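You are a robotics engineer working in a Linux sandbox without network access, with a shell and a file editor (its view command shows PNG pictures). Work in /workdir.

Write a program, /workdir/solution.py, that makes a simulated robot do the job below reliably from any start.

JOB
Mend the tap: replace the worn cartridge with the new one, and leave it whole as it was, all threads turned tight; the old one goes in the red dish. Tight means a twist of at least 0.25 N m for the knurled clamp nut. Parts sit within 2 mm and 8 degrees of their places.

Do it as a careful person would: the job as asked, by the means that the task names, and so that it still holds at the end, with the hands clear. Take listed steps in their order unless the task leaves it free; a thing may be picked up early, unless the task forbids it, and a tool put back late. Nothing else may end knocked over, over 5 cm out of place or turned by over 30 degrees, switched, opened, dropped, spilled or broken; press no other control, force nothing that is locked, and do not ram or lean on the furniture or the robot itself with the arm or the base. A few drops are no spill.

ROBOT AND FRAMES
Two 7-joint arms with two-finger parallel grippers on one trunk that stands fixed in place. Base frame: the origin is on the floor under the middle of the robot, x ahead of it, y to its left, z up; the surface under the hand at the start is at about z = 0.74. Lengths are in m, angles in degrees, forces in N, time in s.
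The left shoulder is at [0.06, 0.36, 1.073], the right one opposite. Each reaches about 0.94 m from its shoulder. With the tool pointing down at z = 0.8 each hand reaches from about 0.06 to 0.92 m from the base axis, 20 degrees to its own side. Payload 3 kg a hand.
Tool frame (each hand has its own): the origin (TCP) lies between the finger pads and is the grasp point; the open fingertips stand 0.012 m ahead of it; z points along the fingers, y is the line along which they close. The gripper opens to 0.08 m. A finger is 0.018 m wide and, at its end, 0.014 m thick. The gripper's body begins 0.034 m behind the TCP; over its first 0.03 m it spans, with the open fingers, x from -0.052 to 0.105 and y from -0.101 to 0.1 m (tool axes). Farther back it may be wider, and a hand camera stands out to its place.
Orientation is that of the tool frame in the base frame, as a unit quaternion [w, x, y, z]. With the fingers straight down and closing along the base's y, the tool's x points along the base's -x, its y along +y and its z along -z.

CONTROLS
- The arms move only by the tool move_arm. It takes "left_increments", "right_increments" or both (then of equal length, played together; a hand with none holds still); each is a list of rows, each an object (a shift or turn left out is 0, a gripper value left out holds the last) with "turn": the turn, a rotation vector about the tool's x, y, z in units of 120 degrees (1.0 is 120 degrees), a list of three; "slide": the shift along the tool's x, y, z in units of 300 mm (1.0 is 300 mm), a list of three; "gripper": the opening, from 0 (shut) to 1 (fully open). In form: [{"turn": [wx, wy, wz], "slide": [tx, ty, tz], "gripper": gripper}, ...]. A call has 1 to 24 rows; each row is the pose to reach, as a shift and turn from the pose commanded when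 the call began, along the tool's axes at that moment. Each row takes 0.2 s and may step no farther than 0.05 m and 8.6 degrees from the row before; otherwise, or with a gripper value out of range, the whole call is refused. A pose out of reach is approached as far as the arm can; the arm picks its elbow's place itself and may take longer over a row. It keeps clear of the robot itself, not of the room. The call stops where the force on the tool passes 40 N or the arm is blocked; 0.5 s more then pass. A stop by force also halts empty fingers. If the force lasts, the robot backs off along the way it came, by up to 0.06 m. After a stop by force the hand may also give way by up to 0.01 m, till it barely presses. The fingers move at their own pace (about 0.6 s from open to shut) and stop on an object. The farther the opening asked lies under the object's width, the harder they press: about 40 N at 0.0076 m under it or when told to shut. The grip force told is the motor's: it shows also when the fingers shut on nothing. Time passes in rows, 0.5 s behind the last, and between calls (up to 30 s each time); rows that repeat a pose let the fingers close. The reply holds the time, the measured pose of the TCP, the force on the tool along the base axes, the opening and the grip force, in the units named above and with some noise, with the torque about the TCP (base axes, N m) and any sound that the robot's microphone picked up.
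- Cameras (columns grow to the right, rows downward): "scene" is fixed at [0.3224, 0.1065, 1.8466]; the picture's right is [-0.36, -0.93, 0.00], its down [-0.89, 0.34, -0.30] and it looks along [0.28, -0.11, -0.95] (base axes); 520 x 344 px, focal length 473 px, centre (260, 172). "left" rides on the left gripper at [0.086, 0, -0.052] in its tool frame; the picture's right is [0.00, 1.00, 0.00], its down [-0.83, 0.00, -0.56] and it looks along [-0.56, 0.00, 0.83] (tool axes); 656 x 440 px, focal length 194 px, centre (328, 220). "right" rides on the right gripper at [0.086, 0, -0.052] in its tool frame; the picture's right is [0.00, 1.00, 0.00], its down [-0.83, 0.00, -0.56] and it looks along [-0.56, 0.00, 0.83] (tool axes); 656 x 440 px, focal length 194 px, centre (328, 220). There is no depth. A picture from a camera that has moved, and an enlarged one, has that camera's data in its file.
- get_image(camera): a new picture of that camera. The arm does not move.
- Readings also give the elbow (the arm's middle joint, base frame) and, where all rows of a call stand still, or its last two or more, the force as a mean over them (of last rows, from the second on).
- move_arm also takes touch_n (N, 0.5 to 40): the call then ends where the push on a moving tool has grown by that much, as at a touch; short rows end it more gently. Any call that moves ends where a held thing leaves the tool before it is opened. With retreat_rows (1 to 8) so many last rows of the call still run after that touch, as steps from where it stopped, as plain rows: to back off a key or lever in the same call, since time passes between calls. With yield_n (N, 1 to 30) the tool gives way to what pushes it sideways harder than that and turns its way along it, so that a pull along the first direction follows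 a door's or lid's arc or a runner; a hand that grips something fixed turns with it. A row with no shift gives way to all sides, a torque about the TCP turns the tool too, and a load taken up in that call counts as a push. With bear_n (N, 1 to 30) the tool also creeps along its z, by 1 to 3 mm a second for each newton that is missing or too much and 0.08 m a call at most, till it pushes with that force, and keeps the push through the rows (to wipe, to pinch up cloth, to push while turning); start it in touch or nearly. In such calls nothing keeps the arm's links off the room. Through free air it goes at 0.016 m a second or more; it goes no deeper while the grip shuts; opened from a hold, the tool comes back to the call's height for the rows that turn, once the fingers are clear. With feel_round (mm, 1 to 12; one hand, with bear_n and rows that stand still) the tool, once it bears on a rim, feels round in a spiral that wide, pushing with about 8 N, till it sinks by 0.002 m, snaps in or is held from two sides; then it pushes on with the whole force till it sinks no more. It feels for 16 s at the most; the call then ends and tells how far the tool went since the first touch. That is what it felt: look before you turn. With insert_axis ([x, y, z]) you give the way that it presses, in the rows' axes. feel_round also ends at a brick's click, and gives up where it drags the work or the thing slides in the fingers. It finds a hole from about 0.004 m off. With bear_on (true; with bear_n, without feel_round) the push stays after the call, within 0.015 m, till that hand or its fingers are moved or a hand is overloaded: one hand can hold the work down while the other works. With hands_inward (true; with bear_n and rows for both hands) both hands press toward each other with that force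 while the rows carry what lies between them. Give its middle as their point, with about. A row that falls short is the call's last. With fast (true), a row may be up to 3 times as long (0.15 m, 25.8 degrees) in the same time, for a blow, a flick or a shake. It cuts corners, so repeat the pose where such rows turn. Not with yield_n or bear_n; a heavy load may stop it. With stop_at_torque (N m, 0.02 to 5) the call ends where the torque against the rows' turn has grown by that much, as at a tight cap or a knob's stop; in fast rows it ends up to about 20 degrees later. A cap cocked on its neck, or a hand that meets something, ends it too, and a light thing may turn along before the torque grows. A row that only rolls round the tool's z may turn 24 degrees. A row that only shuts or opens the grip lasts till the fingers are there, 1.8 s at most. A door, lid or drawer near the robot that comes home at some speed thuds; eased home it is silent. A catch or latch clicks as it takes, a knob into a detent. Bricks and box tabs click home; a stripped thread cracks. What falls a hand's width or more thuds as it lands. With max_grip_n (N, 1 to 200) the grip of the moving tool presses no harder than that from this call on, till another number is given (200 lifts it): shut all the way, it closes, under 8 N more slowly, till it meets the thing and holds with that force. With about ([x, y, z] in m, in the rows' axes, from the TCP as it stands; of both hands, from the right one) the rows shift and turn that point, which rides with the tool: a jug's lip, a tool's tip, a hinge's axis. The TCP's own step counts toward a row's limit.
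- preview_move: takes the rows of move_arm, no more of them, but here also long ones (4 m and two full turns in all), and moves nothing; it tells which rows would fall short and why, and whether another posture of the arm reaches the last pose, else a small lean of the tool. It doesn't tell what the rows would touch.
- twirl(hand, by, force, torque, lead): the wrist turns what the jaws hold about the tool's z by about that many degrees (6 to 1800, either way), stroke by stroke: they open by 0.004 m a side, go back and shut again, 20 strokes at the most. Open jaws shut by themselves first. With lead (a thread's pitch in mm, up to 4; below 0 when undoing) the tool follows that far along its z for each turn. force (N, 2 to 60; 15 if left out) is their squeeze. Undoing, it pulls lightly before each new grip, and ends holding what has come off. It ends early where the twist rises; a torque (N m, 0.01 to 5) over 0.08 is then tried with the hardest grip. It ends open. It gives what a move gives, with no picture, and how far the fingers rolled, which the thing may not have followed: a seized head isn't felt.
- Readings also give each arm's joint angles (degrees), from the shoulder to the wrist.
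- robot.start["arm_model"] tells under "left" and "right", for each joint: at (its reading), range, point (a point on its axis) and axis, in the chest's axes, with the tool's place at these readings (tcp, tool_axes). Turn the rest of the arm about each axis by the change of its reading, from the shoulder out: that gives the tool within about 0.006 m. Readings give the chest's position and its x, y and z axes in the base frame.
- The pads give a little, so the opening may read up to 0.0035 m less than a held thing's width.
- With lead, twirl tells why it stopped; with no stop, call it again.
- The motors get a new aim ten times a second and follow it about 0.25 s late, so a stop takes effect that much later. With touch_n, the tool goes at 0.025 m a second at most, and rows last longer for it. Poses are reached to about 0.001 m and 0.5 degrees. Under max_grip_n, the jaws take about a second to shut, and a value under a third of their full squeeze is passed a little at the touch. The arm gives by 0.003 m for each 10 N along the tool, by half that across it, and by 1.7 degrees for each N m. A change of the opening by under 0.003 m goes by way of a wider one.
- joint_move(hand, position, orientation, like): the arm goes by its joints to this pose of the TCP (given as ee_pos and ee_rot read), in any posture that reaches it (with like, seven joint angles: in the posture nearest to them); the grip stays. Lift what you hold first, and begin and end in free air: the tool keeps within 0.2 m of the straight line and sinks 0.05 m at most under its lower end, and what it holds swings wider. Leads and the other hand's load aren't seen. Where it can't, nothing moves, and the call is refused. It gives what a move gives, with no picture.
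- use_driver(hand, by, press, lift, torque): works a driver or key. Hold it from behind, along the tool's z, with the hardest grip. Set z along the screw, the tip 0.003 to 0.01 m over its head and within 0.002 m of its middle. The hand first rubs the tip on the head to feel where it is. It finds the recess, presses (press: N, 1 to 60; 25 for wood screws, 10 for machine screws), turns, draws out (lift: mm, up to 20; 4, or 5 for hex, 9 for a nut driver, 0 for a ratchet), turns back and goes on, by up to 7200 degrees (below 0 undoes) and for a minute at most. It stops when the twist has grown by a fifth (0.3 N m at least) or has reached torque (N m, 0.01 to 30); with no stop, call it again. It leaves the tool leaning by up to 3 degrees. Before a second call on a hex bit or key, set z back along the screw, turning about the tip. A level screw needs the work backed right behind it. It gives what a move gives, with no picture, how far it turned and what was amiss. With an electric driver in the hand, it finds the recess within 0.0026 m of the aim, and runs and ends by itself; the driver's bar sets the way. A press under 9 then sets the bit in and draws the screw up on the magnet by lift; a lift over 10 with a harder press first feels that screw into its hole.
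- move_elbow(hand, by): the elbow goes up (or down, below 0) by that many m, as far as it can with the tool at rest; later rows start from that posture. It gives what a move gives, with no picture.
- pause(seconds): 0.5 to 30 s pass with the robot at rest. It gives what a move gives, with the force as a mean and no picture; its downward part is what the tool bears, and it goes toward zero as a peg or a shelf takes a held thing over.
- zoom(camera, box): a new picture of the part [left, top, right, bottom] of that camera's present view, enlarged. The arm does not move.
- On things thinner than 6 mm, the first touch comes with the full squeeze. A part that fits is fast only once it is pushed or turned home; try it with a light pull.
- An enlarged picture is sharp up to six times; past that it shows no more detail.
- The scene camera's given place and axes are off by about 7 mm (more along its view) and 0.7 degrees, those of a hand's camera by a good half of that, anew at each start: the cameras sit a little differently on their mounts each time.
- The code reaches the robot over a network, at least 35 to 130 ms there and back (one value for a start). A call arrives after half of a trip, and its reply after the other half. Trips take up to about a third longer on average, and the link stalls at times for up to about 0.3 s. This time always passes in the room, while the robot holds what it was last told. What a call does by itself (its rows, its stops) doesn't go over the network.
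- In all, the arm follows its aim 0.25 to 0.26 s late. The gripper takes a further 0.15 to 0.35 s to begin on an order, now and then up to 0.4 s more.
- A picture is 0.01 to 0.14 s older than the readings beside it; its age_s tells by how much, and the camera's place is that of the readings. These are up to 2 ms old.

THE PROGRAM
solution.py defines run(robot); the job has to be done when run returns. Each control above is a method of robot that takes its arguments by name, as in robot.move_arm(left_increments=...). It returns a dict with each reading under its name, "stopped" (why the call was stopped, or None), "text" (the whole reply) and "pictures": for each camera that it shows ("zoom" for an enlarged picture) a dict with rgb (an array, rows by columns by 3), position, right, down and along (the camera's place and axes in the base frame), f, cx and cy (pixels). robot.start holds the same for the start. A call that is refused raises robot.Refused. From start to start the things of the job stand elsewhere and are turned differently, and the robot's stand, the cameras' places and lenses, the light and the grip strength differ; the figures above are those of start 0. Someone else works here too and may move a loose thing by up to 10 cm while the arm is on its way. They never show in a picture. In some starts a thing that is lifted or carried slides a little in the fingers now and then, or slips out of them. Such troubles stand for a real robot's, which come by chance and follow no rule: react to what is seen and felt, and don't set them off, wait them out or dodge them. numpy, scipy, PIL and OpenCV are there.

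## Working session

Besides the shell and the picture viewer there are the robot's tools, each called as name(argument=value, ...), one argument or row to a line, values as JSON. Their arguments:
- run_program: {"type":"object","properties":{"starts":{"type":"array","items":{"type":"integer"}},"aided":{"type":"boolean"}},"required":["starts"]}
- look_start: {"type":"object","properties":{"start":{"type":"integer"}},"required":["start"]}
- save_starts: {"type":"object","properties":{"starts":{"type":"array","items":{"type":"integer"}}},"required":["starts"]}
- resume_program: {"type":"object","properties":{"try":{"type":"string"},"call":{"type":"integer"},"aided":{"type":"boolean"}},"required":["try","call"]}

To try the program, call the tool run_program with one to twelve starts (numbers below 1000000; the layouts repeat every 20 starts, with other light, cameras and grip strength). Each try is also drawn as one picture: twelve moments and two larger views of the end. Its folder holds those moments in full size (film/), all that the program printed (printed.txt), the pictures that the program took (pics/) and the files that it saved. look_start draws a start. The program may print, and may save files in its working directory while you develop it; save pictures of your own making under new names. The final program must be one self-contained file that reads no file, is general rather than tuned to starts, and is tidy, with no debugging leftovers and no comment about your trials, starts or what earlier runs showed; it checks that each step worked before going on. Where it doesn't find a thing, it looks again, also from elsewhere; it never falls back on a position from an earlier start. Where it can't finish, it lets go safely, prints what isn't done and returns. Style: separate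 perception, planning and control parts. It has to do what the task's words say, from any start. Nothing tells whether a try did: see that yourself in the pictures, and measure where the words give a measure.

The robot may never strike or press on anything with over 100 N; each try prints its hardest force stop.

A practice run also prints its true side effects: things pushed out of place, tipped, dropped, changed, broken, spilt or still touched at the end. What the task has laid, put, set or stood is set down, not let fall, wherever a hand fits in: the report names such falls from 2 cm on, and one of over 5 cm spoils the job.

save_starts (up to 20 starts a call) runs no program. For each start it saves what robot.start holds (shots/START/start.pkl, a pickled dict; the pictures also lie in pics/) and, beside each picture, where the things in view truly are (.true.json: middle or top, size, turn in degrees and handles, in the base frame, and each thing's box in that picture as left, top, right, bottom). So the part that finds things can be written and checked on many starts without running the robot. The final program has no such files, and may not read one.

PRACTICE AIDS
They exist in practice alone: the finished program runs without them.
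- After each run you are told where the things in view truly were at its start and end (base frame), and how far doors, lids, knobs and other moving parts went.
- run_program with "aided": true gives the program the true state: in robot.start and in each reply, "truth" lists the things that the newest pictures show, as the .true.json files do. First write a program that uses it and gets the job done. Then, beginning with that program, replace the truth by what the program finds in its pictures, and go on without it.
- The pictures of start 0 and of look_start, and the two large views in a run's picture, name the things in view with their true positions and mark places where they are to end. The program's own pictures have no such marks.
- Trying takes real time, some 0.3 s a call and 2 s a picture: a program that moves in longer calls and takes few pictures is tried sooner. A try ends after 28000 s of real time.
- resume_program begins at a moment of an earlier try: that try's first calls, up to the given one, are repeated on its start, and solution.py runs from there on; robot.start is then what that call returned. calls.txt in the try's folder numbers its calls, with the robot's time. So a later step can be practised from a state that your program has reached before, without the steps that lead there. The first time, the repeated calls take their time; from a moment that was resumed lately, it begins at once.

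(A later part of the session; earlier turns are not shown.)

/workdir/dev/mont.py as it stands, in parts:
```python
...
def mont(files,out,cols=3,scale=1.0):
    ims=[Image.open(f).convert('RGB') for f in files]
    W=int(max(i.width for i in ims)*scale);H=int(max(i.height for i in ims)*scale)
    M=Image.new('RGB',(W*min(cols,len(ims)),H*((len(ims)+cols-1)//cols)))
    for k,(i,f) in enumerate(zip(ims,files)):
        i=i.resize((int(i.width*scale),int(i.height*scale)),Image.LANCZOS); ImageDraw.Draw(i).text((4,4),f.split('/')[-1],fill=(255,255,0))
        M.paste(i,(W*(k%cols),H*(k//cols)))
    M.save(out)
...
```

resume_program(
  try="015_start0",
  call=185,
  aided=true,
)

```text
start 0: the program ran to its end; ended at 535 s after 66 calls; force stops 0; side effects: mixer dome is still touched; picture: runs/017_start0/film.png
truly, at the start (base frame, m): mixer tap middle [0.615, -0.073, 0.798], turned -109.0 degrees; new cartridge middle [0.51, 0.344, 0.777], turned -99.0 degrees; chrome dome cover middle [0.624, -0.047, 0.859], turned -109.0 degrees; tap lever middle [0.613, -0.08, 0.892], turned -109.0 degrees; mixer scrap top [0.663, -0.288, 0.744], turned -88.0 degrees; red dish middle [0.663, -0.288, 0.751], turned -88.0 degrees; grey parts tray middle [0.655, 0.255, 0.746], turned -90.0 degrees
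truly, at the end (base frame, m): mixer tap middle [0.615, -0.073, 0.798], turned -109.0 degrees; new cartridge middle [0.624, -0.047, 0.856], turned -109.0 degrees; chrome dome cover middle [0.623, -0.048, 0.874], turned -109.0 degrees; knurled clamp nut middle [0.624, -0.047, 0.855], turned -120.0 degrees; tap lever middle [0.459, -0.133, 0.758], turned -109.0 degrees; worn cartridge middle [0.661, -0.288, 0.78], turned 179.0 degrees; mixer scrap top [0.663, -0.288, 0.744], turned -88.0 degrees; red dish middle [0.663, -0.288, 0.751], turned -88.0 degrees; tap leaflet middle [0.91, -0.007, 0.873], turned -93.0 degrees; grey parts tray middle [0.655, 0.255, 0.746], turned -90.0 degrees
=[-8.9, -3.4, 24.2] T=[0.02, 0.02, -0.03] w=0.0552 g=39.7 q7=28.0 stop=None 
               t=499.6 p=[ 0.6239 -0.0476  0.8597] yaw=0.23 z=[ 0.   -0.23] F=[0.0, 0.0, 3.4] T=[0.05, -0.12, 0.03] w=0.0552 g=40.1 q7=28.0 stop=None 
    chrome dome cover [0.624, -0.047, 0.86] -110.0 0 [0.847, 0.872]
   pull        t=506.9 p=[ 0.6238 -0.0475  0.8643] yaw=-0.34 z=[0.11 0.11] F=[0.1, 0.2, 0.2] T=[0.02, 0.03, -0.03] w=0.0551 g=39.9 q7=28.2 stop=None 
bear30         t=511.4 p=[ 0.6245 -0.0471  0.8595] yaw=-0.46 z=[0.69 0.11] F=[-10.6, -7.6, 27.1] T=[-0.15, -0.04, -0.22] w=0.0551 g=39.9 q7=28.6 stop=None 
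               t=513.2 p=[ 0.6239 -0.0469  0.8599] yaw=-0.34 z=[ 0.11 -0.  ] F=[1.2, 0.5, 3.2] T=[-0.03, 0.04, 0.01] w=0.0551 g=39.7 q7=28.3 stop=None 
    chrome dome cover [0.624, -0.047, 0.859] -109.0 0 [0.847, 0.872]
   pull        t=520.9 p=[ 0.6244 -0.0474  0.8641] yaw=0.11 z=[-0.23  0.11] F=[0.1, 0.5, -0.5] T=[0.01, 0.03, -0.01] w=0.0552 g=39.7 q7=27.7 stop=None 
pull           t=523.6 p=[ 0.6243 -0.0475  0.8615] yaw=0.11 z=[-0.11  0.11] F=[-0.2, -0.8, 0.4] T=[0.0, 0.02, -0.01] w=0.0552 g=40.1 q7=27.7 stop=None 
pull           t=524.8 p=[ 0.6242 -0.0476  0.8633] yaw=0.11 z=[-0.11  0.11] F=[-0.2, 0.3, 0.9] T=[0.04, -0.01, 0.02] w=0.0552 g=39.7 q7=27.7 stop=None 
pull           t=526.0 p=[ 0.624  -0.0474  0.8644] yaw=0.11 z=[-0.11  0.11] F=[0.4, 0.0, -0.5] T=[-0.02, 0.02, 0.0] w=0.0552 g=40.3 q7=27.7 stop=None 
pull           t=527.2 p=[ 0.6239 -0.0475  0.8664] yaw=0.11 z=[-0.11  0.11] F=[0.3, 0.4, -0.1] T=[0.02, -0.02, -0.03] w=0.0552 g=39.9 q7=27.8 stop=None 
pull           t=528.5 p=[ 0.6241 -0.0473  0.8674] yaw=0.11 z=[-0.11  0.11] F=[0.0, 0.3, -1.0] T=[-0.03, -0.03, 0.02] w=0.0552 g=40.0 q7=27.8 stop=None 
pull           t=529.7 p=[ 0.6243 -0.0475  0.8697] yaw=0.11 z=[-0.23  0.11] F=[0.3, -0.2, 0.1] T=[-0.01, 0.0, -0.01] w=0.0552 g=39.8 q7=27.8 stop=None 
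pull           t=530.9 p=[ 0.624  -0.0474  0.8704] yaw=0.11 z=[-0.23  0.11] F=[0.1, -0.4, -0.6] T=[-0.02, 0.0, 0.02] w=0.0552 g=39.7 q7=27.8 stop=None 
pull           t=532.2 p=[ 0.624  -0.0475  0.8721] yaw=0.11 z=[-0.23  0.11] F=[0.4, -0.5, -0.3] T=[0.0, -0.03, 0.01] w=0.0552 g=39.9 q7=27.8 stop=None 
pull           t=533.4 p=[ 0.6239 -0.0475  0.8738] yaw=0.11 z=[-0.23  0.11] F=[-0.9, -0.7, -0.8] T=[0.02, -0.02, -0.02] w=0.0552 g=39.7 q7=27.8 stop=None 
pull           t=534.6 p=[ 0.624  -0.0476  0.8748] yaw=0.11 z=[-0.23  0.11] F=[-0.1, 0.0, 0.0] T=[0.03, -0.02, -0.01] w=0.0552 g=40.1 q7=27.8 stop=None
```

```bash
cd /workdir; cut -c1-250 $(ls -d runs/* | tail -1)/printed.txt | head -22
```

```text
on             t=443.6 p=[ 0.6238 -0.0467  0.8619] yaw=-0.11 z=[-0.34  0.11] F=[0.6, 0.3, 0.6] T=[-0.02, -0.01, -0.03] w=0.055 g=40.2 q7=27.8 stop=stopped in row 13 (right hand): the force on the tool change 
regrasp        t=449.1 p=[ 0.624  -0.047   0.8596] yaw=-0.11 z=[ 0.23 -0.11] F=[-1.0, 0.1, -0.1] T=[0.01, 0.0, -0.01] w=0.0552 g=40.2 q7=28.1 stop=None 
   pull        t=451.1 p=[ 0.624  -0.0471  0.8631] yaw=-0.11 z=[ 0.23 -0.11] F=[0.7, -0.4, -0.8] T=[0.01, 0.01, -0.01] w=0.0552 g=40.3 q7=28.1 stop=None 
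bear6          t=455.5 p=[ 0.6244 -0.0473  0.8598] yaw=-0.23 z=[ 0.23 -0.  ] F=[-2.4, -2.2, 5.7] T=[0.2, -0.06, -0.05] w=0.0551 g=39.5 q7=28.1 stop=None 
               t=457.4 p=[ 0.6244 -0.0473  0.8598] yaw=-0.11 z=[ 0.23 -0.11] F=[-0.4, -0.1, 0.0] T=[0.0, -0.01, -0.03] w=0.0551 g=39.6 q7=28.1 stop=None 
    chrome dome cover [0.624, -0.047, 0.86] -109.0 0 [0.847, 0.872]
   pull        t=464.9 p=[ 0.6242 -0.0473  0.8638] yaw=-0.11 z=[-0.34  0.  ] F=[0.2, -0.3, -0.4] T=[0.0, 0.0, 0.02] w=0.055 g=39.7 q7=27.8 stop=None 
bear12         t=469.4 p=[ 0.6245 -0.047   0.8595] yaw=-0.23 z=[-0.23  0.  ] F=[-1.3, -1.8, 11.3] T=[-0.14, 0.06, 0.03] w=0.055 g=39.4 q7=28.0 stop=None 
               t=471.3 p=[ 0.6244 -0.047   0.8595] yaw=-0.11 z=[-0.34  0.  ] F=[0.6, -0.1, 0.3] T=[0.02, -0.02, 0.01] w=0.055 g=39.0 q7=27.8 stop=None 
    chrome dome cover [0.624, -0.047, 0.86] -109.0 0 [0.847, 0.872]
   pull        t=478.9 p=[ 0.6236 -0.0473  0.8639] yaw=0.23 z=[-0.    0.23] F=[0.5, 0.2, 0.3] T=[0.03, 0.02, -0.03] w=0.0555 g=39.8 q7=27.6 stop=None 
bear18         t=483.3 p=[ 0.6241 -0.0469  0.8602] yaw=0.23 z=[0.23 0.23] F=[-6.8, -4.0, 17.9] T=[-0.04, 0.02, -0.06] w=0.0555 g=39.8 q7=27.7 stop=None 
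               t=485.6 p=[ 0.6241 -0.0469  0.8602] yaw=0.23 z=[0.23 0.23] F=[0.3, -0.7, 0.3] T=[0.02, 0.03, -0.01] w=0.0552 g=39.6 q7=27.8 stop=None 
    chrome dome cover [0.624, -0.047, 0.86] -110.0 0 [0.847, 0.872]
   pull        t=493.1 p=[ 0.6241 -0.0471  0.8638] yaw=0.23 z=[ 0.   -0.34] F=[-1.4, -0.7, 0.6] T=[0.01, -0.01, -0.02] w=0.0552 g=39.8 q7=28.1 stop=None 
bear24         t=497.6 p=[ 0.6242 -0.0474  0.8595] yaw=0.23 z=[0.46 0.  ] F=[-8.9, -3.4, 24.2] T=[0.02, 0.02, -0.03] w=0.0552 g=39.7 q7=28.0 stop=None 
               t=499.6 p=[ 0.6239 -0.0476  0.8597] yaw=0.23 z=[ 0.   -0.23] F=[0.0, 0.0, 3.4] T=[0.05, -0.12, 0.03] w=0.0552 g=40.1 q7=28.0 stop=None 
    chrome dome cover [0.624, -0.047, 0.86] -110.0 0 [0.847, 0.872]
   pull        t=506.9 p=[ 0.6238 -0.0475  0.8643] yaw=-0.34 z=[0.11 0.11] F=[0.1, 0.2, 0.2] T=[0.02, 0.03, -0.03] w=0.0551 g=39.9 q7=28.2 stop=None 
bear30         t=511.4 p=[ 0.6245 -0.0471  0.8595] yaw=-0.46 z=[0.69 0.11] F=[-10.6, -7.6, 27.1] T=[-0.15, -0.04, -0.22] w=0.0551 g=39.9 q7=28.6 stop=None 
               t=513.2 p=[ 0.6239 -0.0469  0.8599] yaw=-0.34 z=[ 0.11 -0.  ] F=[1.2, 0.5, 3.2] T=[-0.03, 0.04, 0.01] w=0.0551 g=39.7 q7=28.3 stop=None 
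    chrome dome cover [0.624, -0.047, 0.859] -109.0 0 [0.847, 0.872]
```

```bash
cd /workdir; ls; ls runs; cat dev/xlib.py; cat dev/mk.sh; cat dev/mont.py
```

```text
dev
pics
runs
shots
solution.py
start0
002_start0
003_start0
004_start0
005_start0
006_start0
007_start0
008_start0
009_start0
010_start0
011_start0
012_start0
013_start0
014_start0
015_start0
016_start0
017_start0
import numpy as np, time, pickle
from scipy.spatial.transform import Rotation as Rot
np.set_printoptions(precision=4,suppress=True,linewidth=160)
def down(yaw):
    return Rot.from_euler('z',yaw,degrees=True).as_matrix()@np.diag([-1.,1,-1])
class Bot:
    def __init__(s,robot):
        s.r=robot; s.st=dict(robot.start); s.truth={}
        s.upd(robot.start)
    def upd(s,r):
        s.st.update(r); s.snd={k:v for k,v in r.items() if not k.startswith(('left','right','chest','stopped')) and k not in ('stopped','text','t','truth','pictures','stops so far','arm_model')} or ''
        for t in r.get('truth',[]) or []: s.truth[t['name']]=t
        return r
    def pos(s,h): return np.array(s.st[h+'_ee_pos'])
    def rot(s,h):
        w,x,y,z=s.st[h+'_ee_rot']; return Rot.from_quat([x,y,z,w]).as_matrix()
    def yaw(s,h):
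        R=s.rot(h); y=np.degrees(np.arctan2(-R[1,0],-R[0,0]))
        sg=1 if h=='left' else -1; p=s.pos(h)
        est=np.degrees(np.arctan2(p[1]-sg*0.36,p[0]-0.06))+sg*s.st[h+'_joint angles'][6]
        return y+360*round((est-y)/360)
    def to(s,h,p,yaw,**k):
        while abs(yaw-s.yaw(h))>150:
            s.go(h,None,down(s.yaw(h)+np.sign(yaw-s.yaw(h))*120))
        return s.go(h,p,down(yaw),**k)
    def show(s,h,tag=''):
        st=s.st; R=s.rot(h)
        print(f"{tag:14s} t={st['t']:.1f} p={s.pos(h)} yaw={s.yaw(h):.2f} z={np.degrees(R[:2,2]).round(2)} F={st[h+'_wrist_force']} T={st[h+'_ft_torque']} w={st[h+'_gripper_width']} g={st[h+'_grasp_force']} q7={st[h+'_joint angles'][6]} stop={str(st.get('stopped'))[:60]} {s.snd}")
    def call(s,name,**k): return s.upd(getattr(s.r,name)(**k))
    def rows(s,h,rows,**k): return s.call('move_arm',**{h+'_increments':rows},**k)
    def go(s,h,p=None,R=None,g=None,step=0.04,astep=8,hold=0,**k):
        for _ in range(10):
            p0,R0=s.pos(h),s.rot(h)
            d=R0.T@(np.array(p)-p0) if p is not None else np.zeros(3)
            w=Rot.from_matrix(R0.T@R).as_rotvec(degrees=True) if R is not None else np.zeros(3)
            n=max(1,int(np.ceil(max(np.linalg.norm(d)/step,np.linalg.norm(w)/astep))))
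            m=min(n,24-hold)
            rows=[dict(slide=list(d*i/n/0.3),turn=list(w*i/n/120)) for i in range(1,m+1)]
            rows+= [dict(rows[-1]) for _ in range(hold)]
            if g is not None:
                for r in rows: r['gripper']=g/0.08
            r=s.rows(h,rows,**k)
            if m==n or r['stopped']: return r
    def rel(s,h,d,turn=0,n=1,hold=0,**k):
        d=s.rot(h).T@np.array(d,float)
        rows=[dict(slide=list(d*i/n/0.3),turn=[0,0,-turn*i/n/120]) for i in range(1,n+1)]
        return s.rows(h,rows+[rows[-1]]*hold,**k)
    def grip(s,h,w,**k): return s.rows(h,[dict(gripper=w/0.08)],**k)
    def look(s,h,P,size):
        R=s.rot(h); c=s.pos(h)+R@np.array([0.086,0,-0.052]); v=R.T@(np.array(P)-c)
        z=v@np.array([-.5622,0,.827]); u=328+193.5*v[1]/z; w=220+193.5*(v@np.array([-.827,0,-.5622]))/z
        hh=max(440/12,193.5*size/z/2); hw=hh*656/440
        u=np.clip(u,hw,656-hw); w=np.clip(w,hh,440-hh)
        return s.call('zoom',camera=h,box=[u-hw,w-hh,u+hw,w+hh])['pictures']['zoom']
def tr(b,n): t=b.truth[n]; print('   ',n,t['centre'],t['yaw'],t['tilt'],t['foot_top_z'])
#!/bin/bash
cat /workdir/dev/xlib.py - > /workdir/solution.py
import sys,glob,numpy as np
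from PIL import Image,ImageDraw
def mont(files,out,cols=3,scale=1.0):
    ims=[Image.open(f).convert('RGB') for f in files]
    W=int(max(i.width for i in ims)*scale);H=int(max(i.height for i in ims)*scale)
    M=Image.new('RGB',(W*min(cols,len(ims)),H*((len(ims)+cols-1)//cols)))
    for k,(i,f) in enumerate(zip(ims,files)):
        i=i.resize((int(i.width*scale),int(i.height*scale)),Image.LANCZOS); ImageDraw.Draw(i).text((4,4),f.split('/')[-1],fill=(255,255,0))
        M.paste(i,(W*(k%cols),H*(k//cols)))
    M.save(out)
if __name__=='__main__':
    run=sorted(glob.glob('/workdir/runs/*'))[-1] if sys.argv[1]=='last' else glob.glob('/workdir/runs/'+sys.argv[1]+'*')[0]
    pat=sys.argv[2] if len(sys.argv)>2 else 'zoom'
    f=sorted(glob.glob(run+'/pics/*'+pat+'*.png'))
    if len(sys.argv)>5: f=eval('f['+sys.argv[5]+']')
    print(run,len(f))
    mont(f,'/workdir/pics/m.png',int(sys.argv[3]) if len(sys.argv)>3 else 3,float(sys.argv[4]) if len(sys.argv)>4 else 1)
```

```bash
cd /workdir; cat shots/0/pics/000_right.true.json | head -c 5000; echo; cat shots/0/pics/000_right.json; python -c "
import pickle
d=pickle.load(open('shots/0/start.pkl','rb'))
print(d.keys()); print(d['text']); print(d['arm_model'])"
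```

```text
{"time_s": 0.0, "things": [{"name": "mixer tap", "centre": [0.615, -0.073, 0.798], "size": [0.185, 0.11, 0.117], "yaw": -109.0, "tilt": 0, "foot_top_z": [0.74, 0.857], "box": [358, 89, 457, 171]}, {"name": "new cartridge", "centre": [0.51, 0.344, 0.777], "size": [0.035, 0.035, 0.073], "yaw": -99.0, "tilt": 0, "foot_top_z": [0.74, 0.813], "box": [627, 58, 656, 83]}, {"name": "chrome dome cover", "centre": [0.624, -0.047, 0.859], "size": [0.056, 0.056, 0.025], "yaw": -109.0, "tilt": 0, "foot_top_z": [0.847, 0.872], "box": [418, 132, 457, 168]}, {"name": "tap lever", "centre": [0.613, -0.08, 0.892], "size": [0.111, 0.042, 0.036], "yaw": -109.0, "tilt": 0, "foot_top_z": [0.874, 0.91], "box": [397, 132, 464, 171]}, {"name": "mixer scrap", "top": [0.663, -0.288, 0.744], "size": [0.112, 0.112], "yaw": -88.0}, {"name": "red dish", "centre": [0.663, -0.288, 0.751], "size": [0.12, 0.12, 0.022], "yaw": -88.0, "tilt": 0, "foot_top_z": [0.74, 0.762], "box": [270, 125, 329, 183]}, {"name": "grey parts tray", "centre": [0.655, 0.255, 0.746], "size": [0.24, 0.17, 0.013], "yaw": -90.0, "tilt": 0, "foot_top_z": [0.74, 0.753], "box": [476, 108, 631, 189]}]}
{"position": [0.5393, -0.2306, 1.1921], "right": [-0.0003, 1.0, -0.0012], "down": [0.827, 0.0009, 0.5622], "along": [0.5622, -0.0008, -0.827], "f": 193.5, "cx": 328.0, "cy": 220.0, "age_s": 0.043}dict_keys(['stopped', 'text', 't', 'left_ee_pos', 'left_ee_rot', 'left_wrist_force', 'left_ft_torque', 'left_gripper_width', 'left_grasp_force', 'left_joint angles', 'left_elbow', 'right_ee_pos', 'right_ee_rot', 'right_wrist_force', 'right_ft_torque', 'right_gripper_width', 'right_grasp_force', 'right_joint angles', 'right_elbow', 'chest position', 'chest axes', 'pictures', 'arm_model'])
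t: 0.0
left_ee_pos: [0.6073, 0.2023, 1.1501]
left_ee_rot: [0.0, 0.0, 1.0, 0.0]
left_wrist_force: [0.0, -0.4, -0.3]
left_ft_torque: [0.0, 0.0, -0.03]
left_gripper_width: 0.0797
left_grasp_force: 0.2
left_joint angles: [11.3, 1.4, 4.8, 105.1, -0.1, 73.5, 16.1]
left_elbow: [0.1496, 0.3341, 1.3865]
right_ee_pos: [0.6259, -0.2319, 1.1393]
right_ee_rot: [0.0, 0.0, 1.0, 0.0]
right_wrist_force: [-0.8, -0.3, 0.4]
right_ft_torque: [0.01, 0.02, -0.03]
right_gripper_width: 0.0801
right_grasp_force: 0.2
right_joint angles: [7.8, 3.4, 5.1, 104.1, -0.3, 72.5, 13.0]
right_elbow: [0.1585, -0.3354, 1.3827]
chest position: [-0.0, -0.0002, 1.073]
chest axes: [[1.0, -0.0002, 0.0], [0.0002, 1.0, 0.0], [0.0, 0.0, 1.0]]
{'left': {'at': [11.3, 1.37, 4.82, 105.13, -0.12, 73.5, 16.14], 'range': [[-164.0, 164.0], [-99.0, 99.0], [-164.0, 164.0], [6.0, 174.0], [-164.0, 164.0], [-33.0, 179.0], [-209.0, 119.0]], 'point': [[0.06, 0.36, 0.0], [0.06, 0.36, 0.0], [0.0674, 0.3585, 0.3159], [0.1467, 0.3356, 0.3139], [0.5229, 0.2268, 0.284], [0.5229, 0.2268, 0.284], [0.6074, 0.2023, 0.177]], 'axis': [[0.0, 0.0, -1.0], [0.196, 0.9806, 0.0], [-0.0235, 0.0047, -0.9997], [0.2777, 0.9607, -0.002], [-0.921, 0.2668, 0.284], [0.2783, 0.9605, 0.0], [-0.0001, 0.0, 1.0]], 'slides': [False, False, False, False, False, False, False], 'tcp': [0.6074, 0.2023, 0.077], 'tool_axes': [[-1.0, 0.0002, -0.0001], [0.0002, 1.0, 0.0], [0.0001, 0.0, -1.0]]}, 'right': {'at': [7.83, 3.43, 5.09, 104.12, -0.32, 72.47, 13.01], 'range': [[-164.0, 164.0], [-99.0, 99.0], [-164.0, 164.0], [6.0, 174.0], [-164.0, 164.0], [-33.0, 179.0], [-209.0, 119.0]], 'point': [[0.06, -0.36, 0.0], [0.06, -0.36, 0.0], [0.0787, -0.3574, 0.3154], [0.159, -0.339, 0.3105], [0.5401, -0.2515, 0.2734], [0.5401, -0.2515, 0.2734], [0.6258, -0.2317, 0.1664]], 'axis': [[0.0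, 0.0, 1.0], [-0.1362, 0.9907, 0.0], [0.0593, 0.0082, 0.9982], [-0.2233, 0.9747, 0.0053], [0.9291, 0.2145, -0.3014], [-0.2249, 0.9744, 0.0], [-0.0001, -0.0001, -1.0]], 'slides': [False, False, False, False, False, False, False], 'tcp': [0.6258, -0.2317, 0.0664], 'tool_axes': [[-1.0, 0.0002, 0.0001], [0.0002, 1.0, -0.0001], [-0.0001, -0.0001, -1.0]]}}
```

View /workdir/start0/pics/000_right.png

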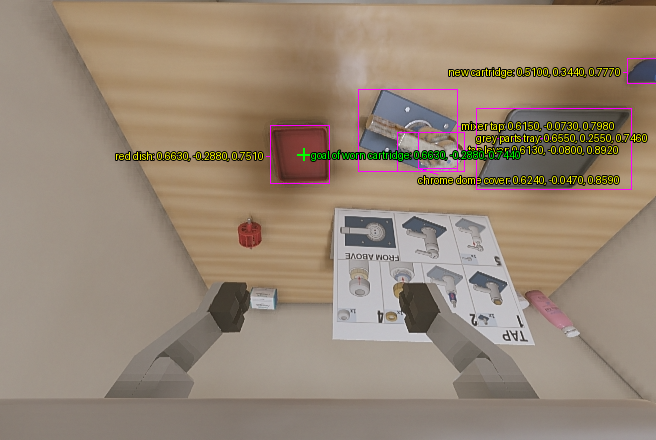

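```bash
cd /workdir; python - <<'E'
import sys; sys.path.insert(0,'dev')
from mont import mont
mont([f'shots/{i}/pics/000_{c}.png' for i in range(0,6) for c in ('left','right')],'pics/m.png',3,1.0)
E
for r in runs/*; do echo $r $(ls $r/pics/*.png 2>/dev/null| wc -l); done
```

```text
runs/002_start0 14
runs/003_start0 7
runs/004_start0 7
runs/005_start0 4
runs/006_start0 6
runs/007_start0 7
runs/008_start0 6
runs/009_start0 7
runs/010_start0 8
runs/011_start0 6
runs/012_start0 13
runs/013_start0 31
runs/014_start0 22
runs/015_start0 6
runs/016_start0 8
runs/017_start0 5
```

View /workdir/pics/m.png

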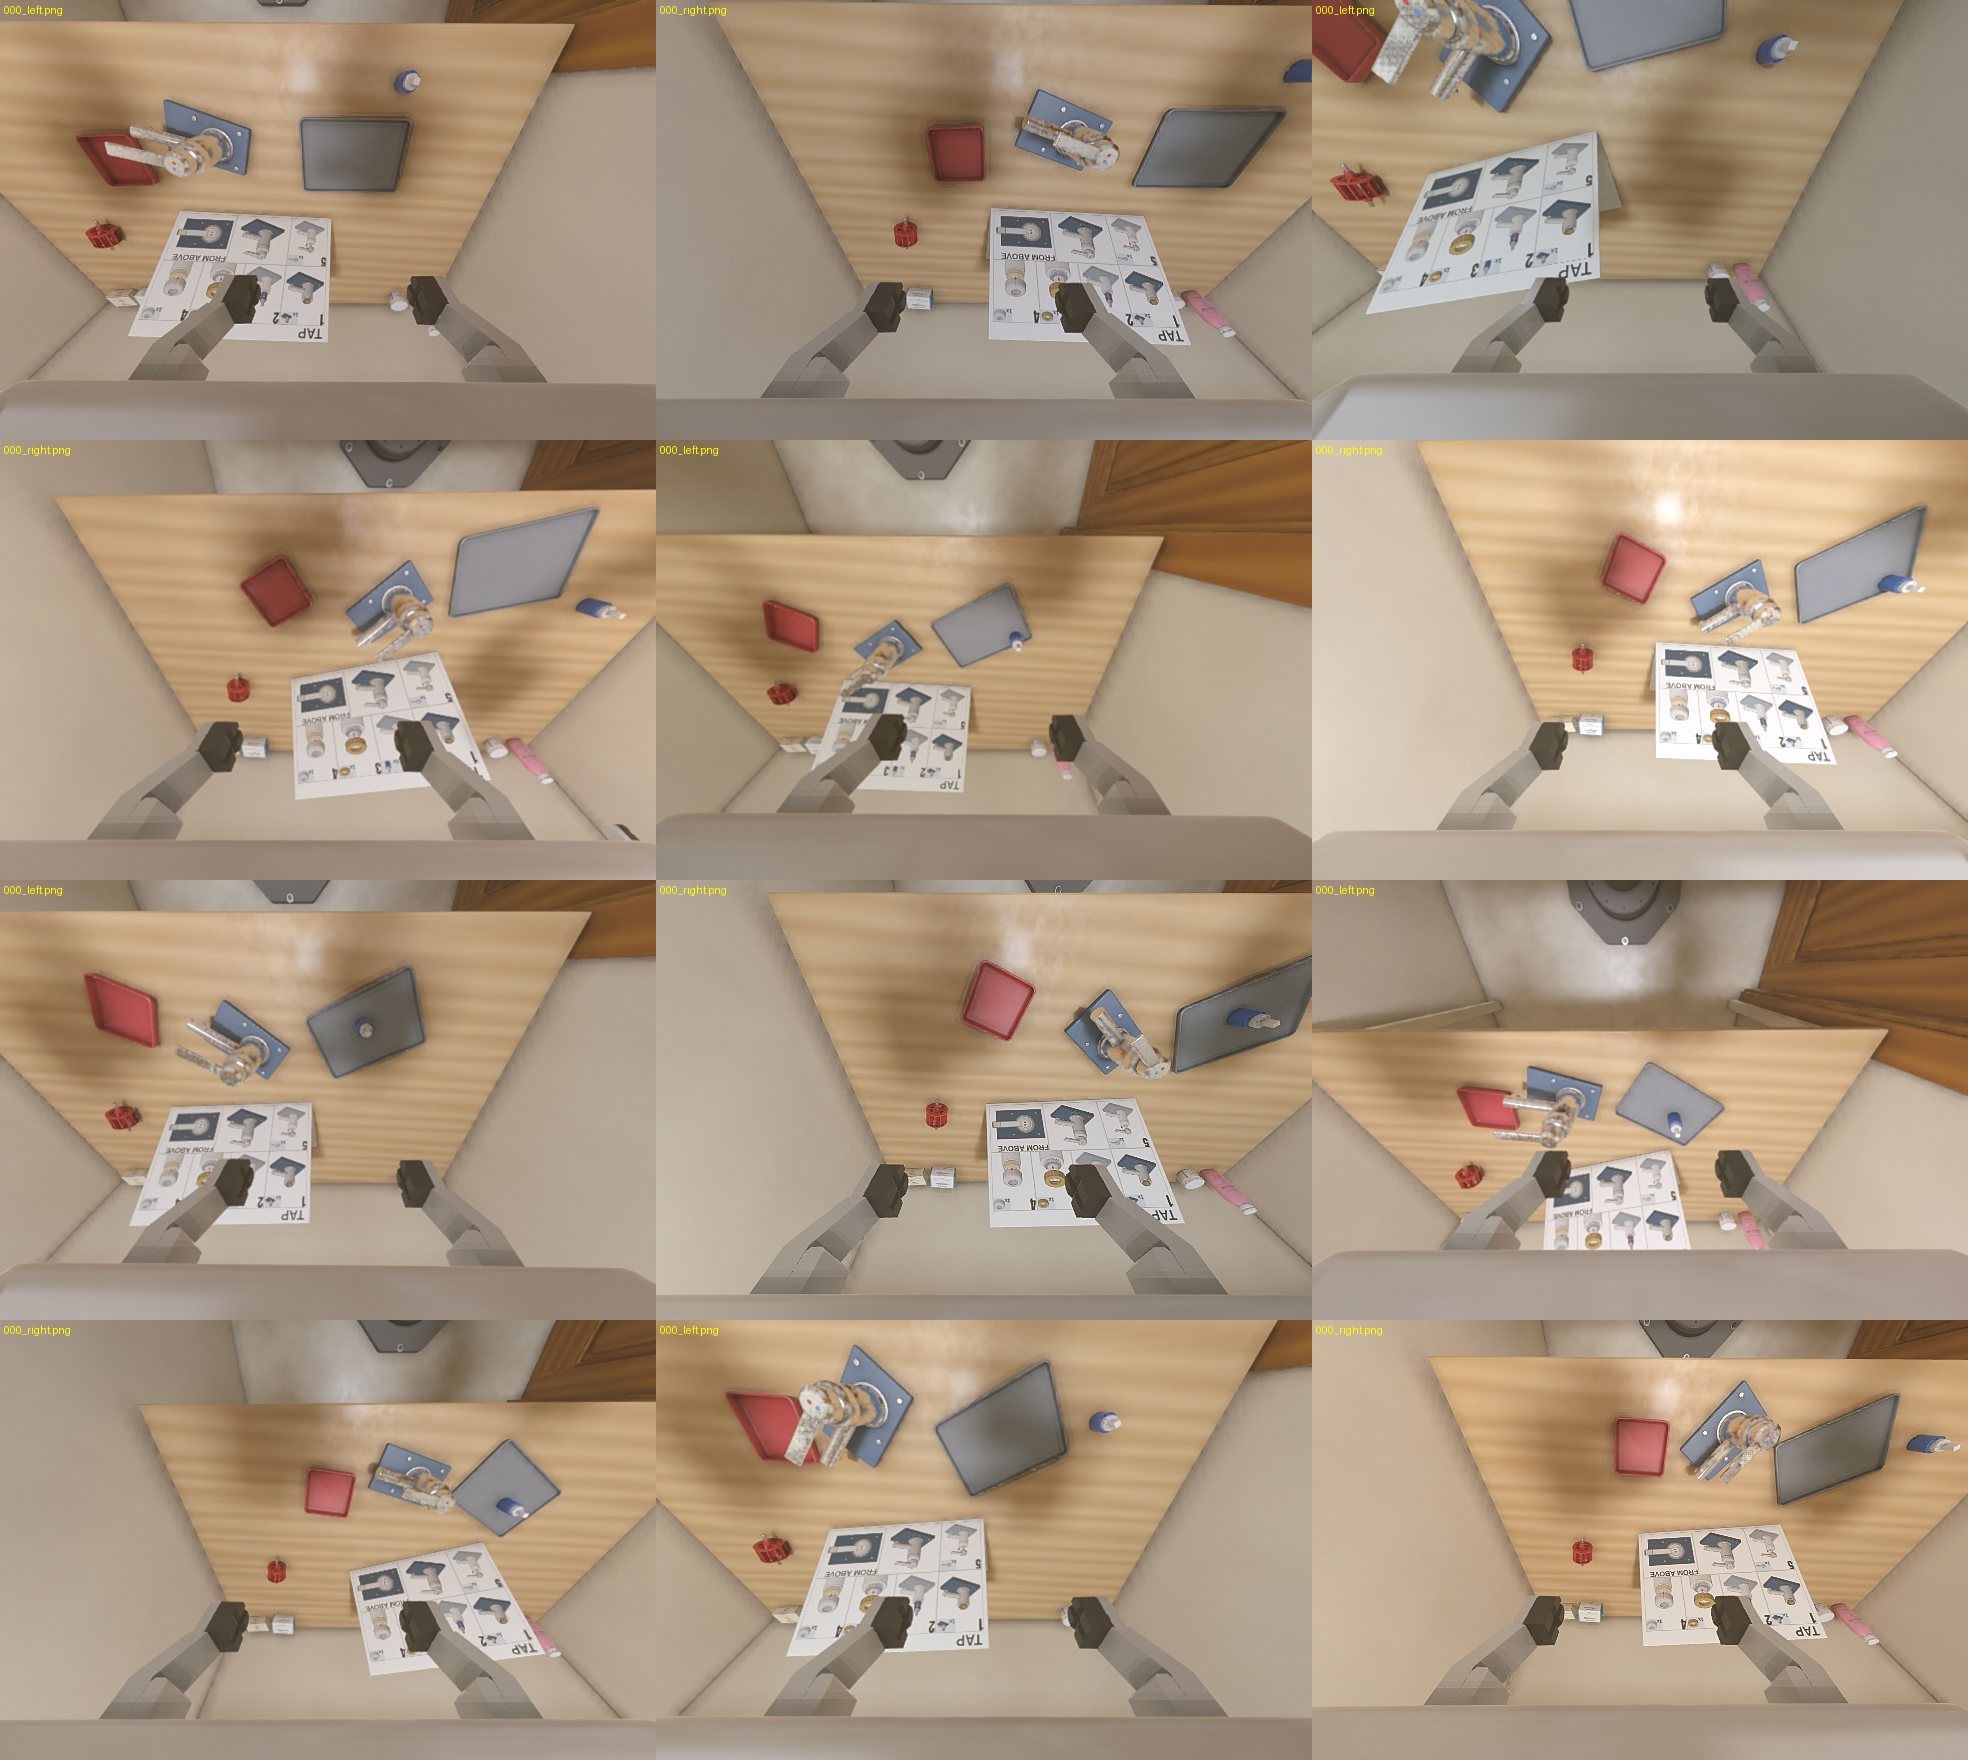

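```bash
cd /workdir; python - <<'E'
import sys,glob; sys.path.insert(0,'dev')
from mont import mont
from PIL import Image, ImageDraw
def mont2(files,out,cols,scale):
    ims=[Image.open(f).convert('RGB') for f in files]
    W=int(656*scale);H=int(440*scale)
    M=Image.new('RGB',(W*min(cols,len(ims)),H*((len(ims)+cols-1)//cols)))
    for k,(i,f) in enumerate(zip(ims,files)):
        i=i.resize((W,H),Image.LANCZOS); ImageDraw.Draw(i).text((4,4),f.split('/')[-3][:3]+'/'+f.split('/')[-1],fill=(255,255,0))
        M.paste(i,(W*(k%cols),H*(k//cols)))
    M.save(out)
f=[]
for r in ['002','003','004','005','006']:
    f+=sorted(glob.glob(f'runs/{r}*/pics/*zoom*.png'))
print(len(f)); mont2(f,'pics/m.png',5,0.6)
f=[]
for r in ['007','008','009','010','011']:
    f+=sorted(glob.glob(f'runs/{r}*/pics/*zoom*.png'))
print(len(f)); mont2(f,'pics/m2.png',5,0.6)
E
```

```text
30
34
```

View /workdir/pics/m.png

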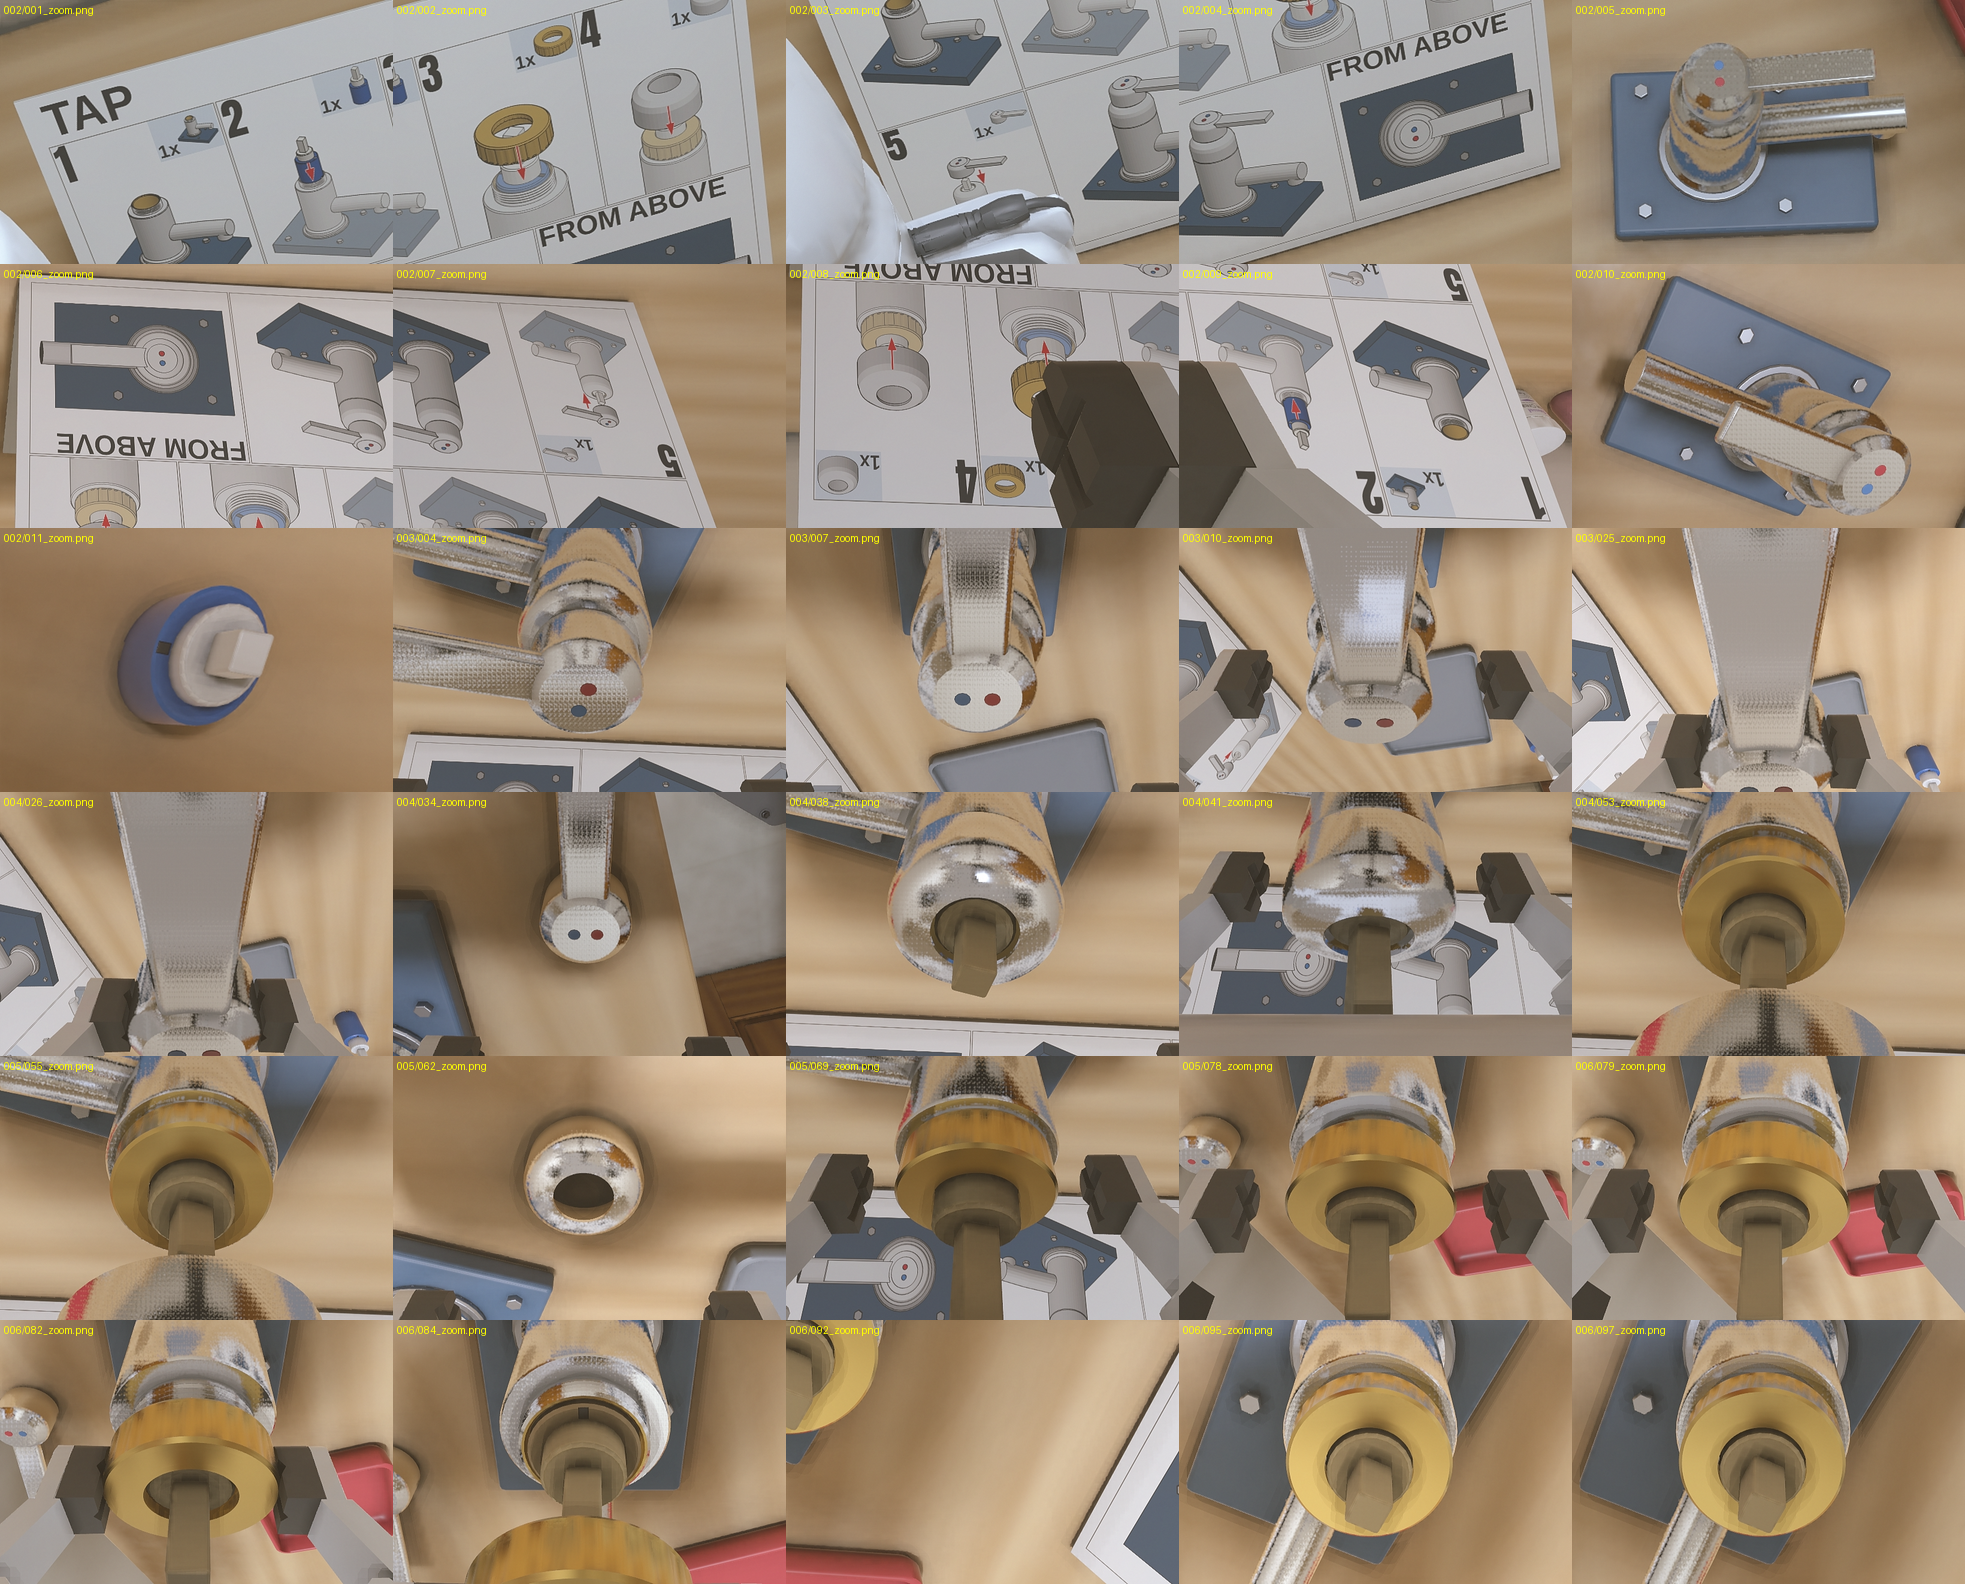

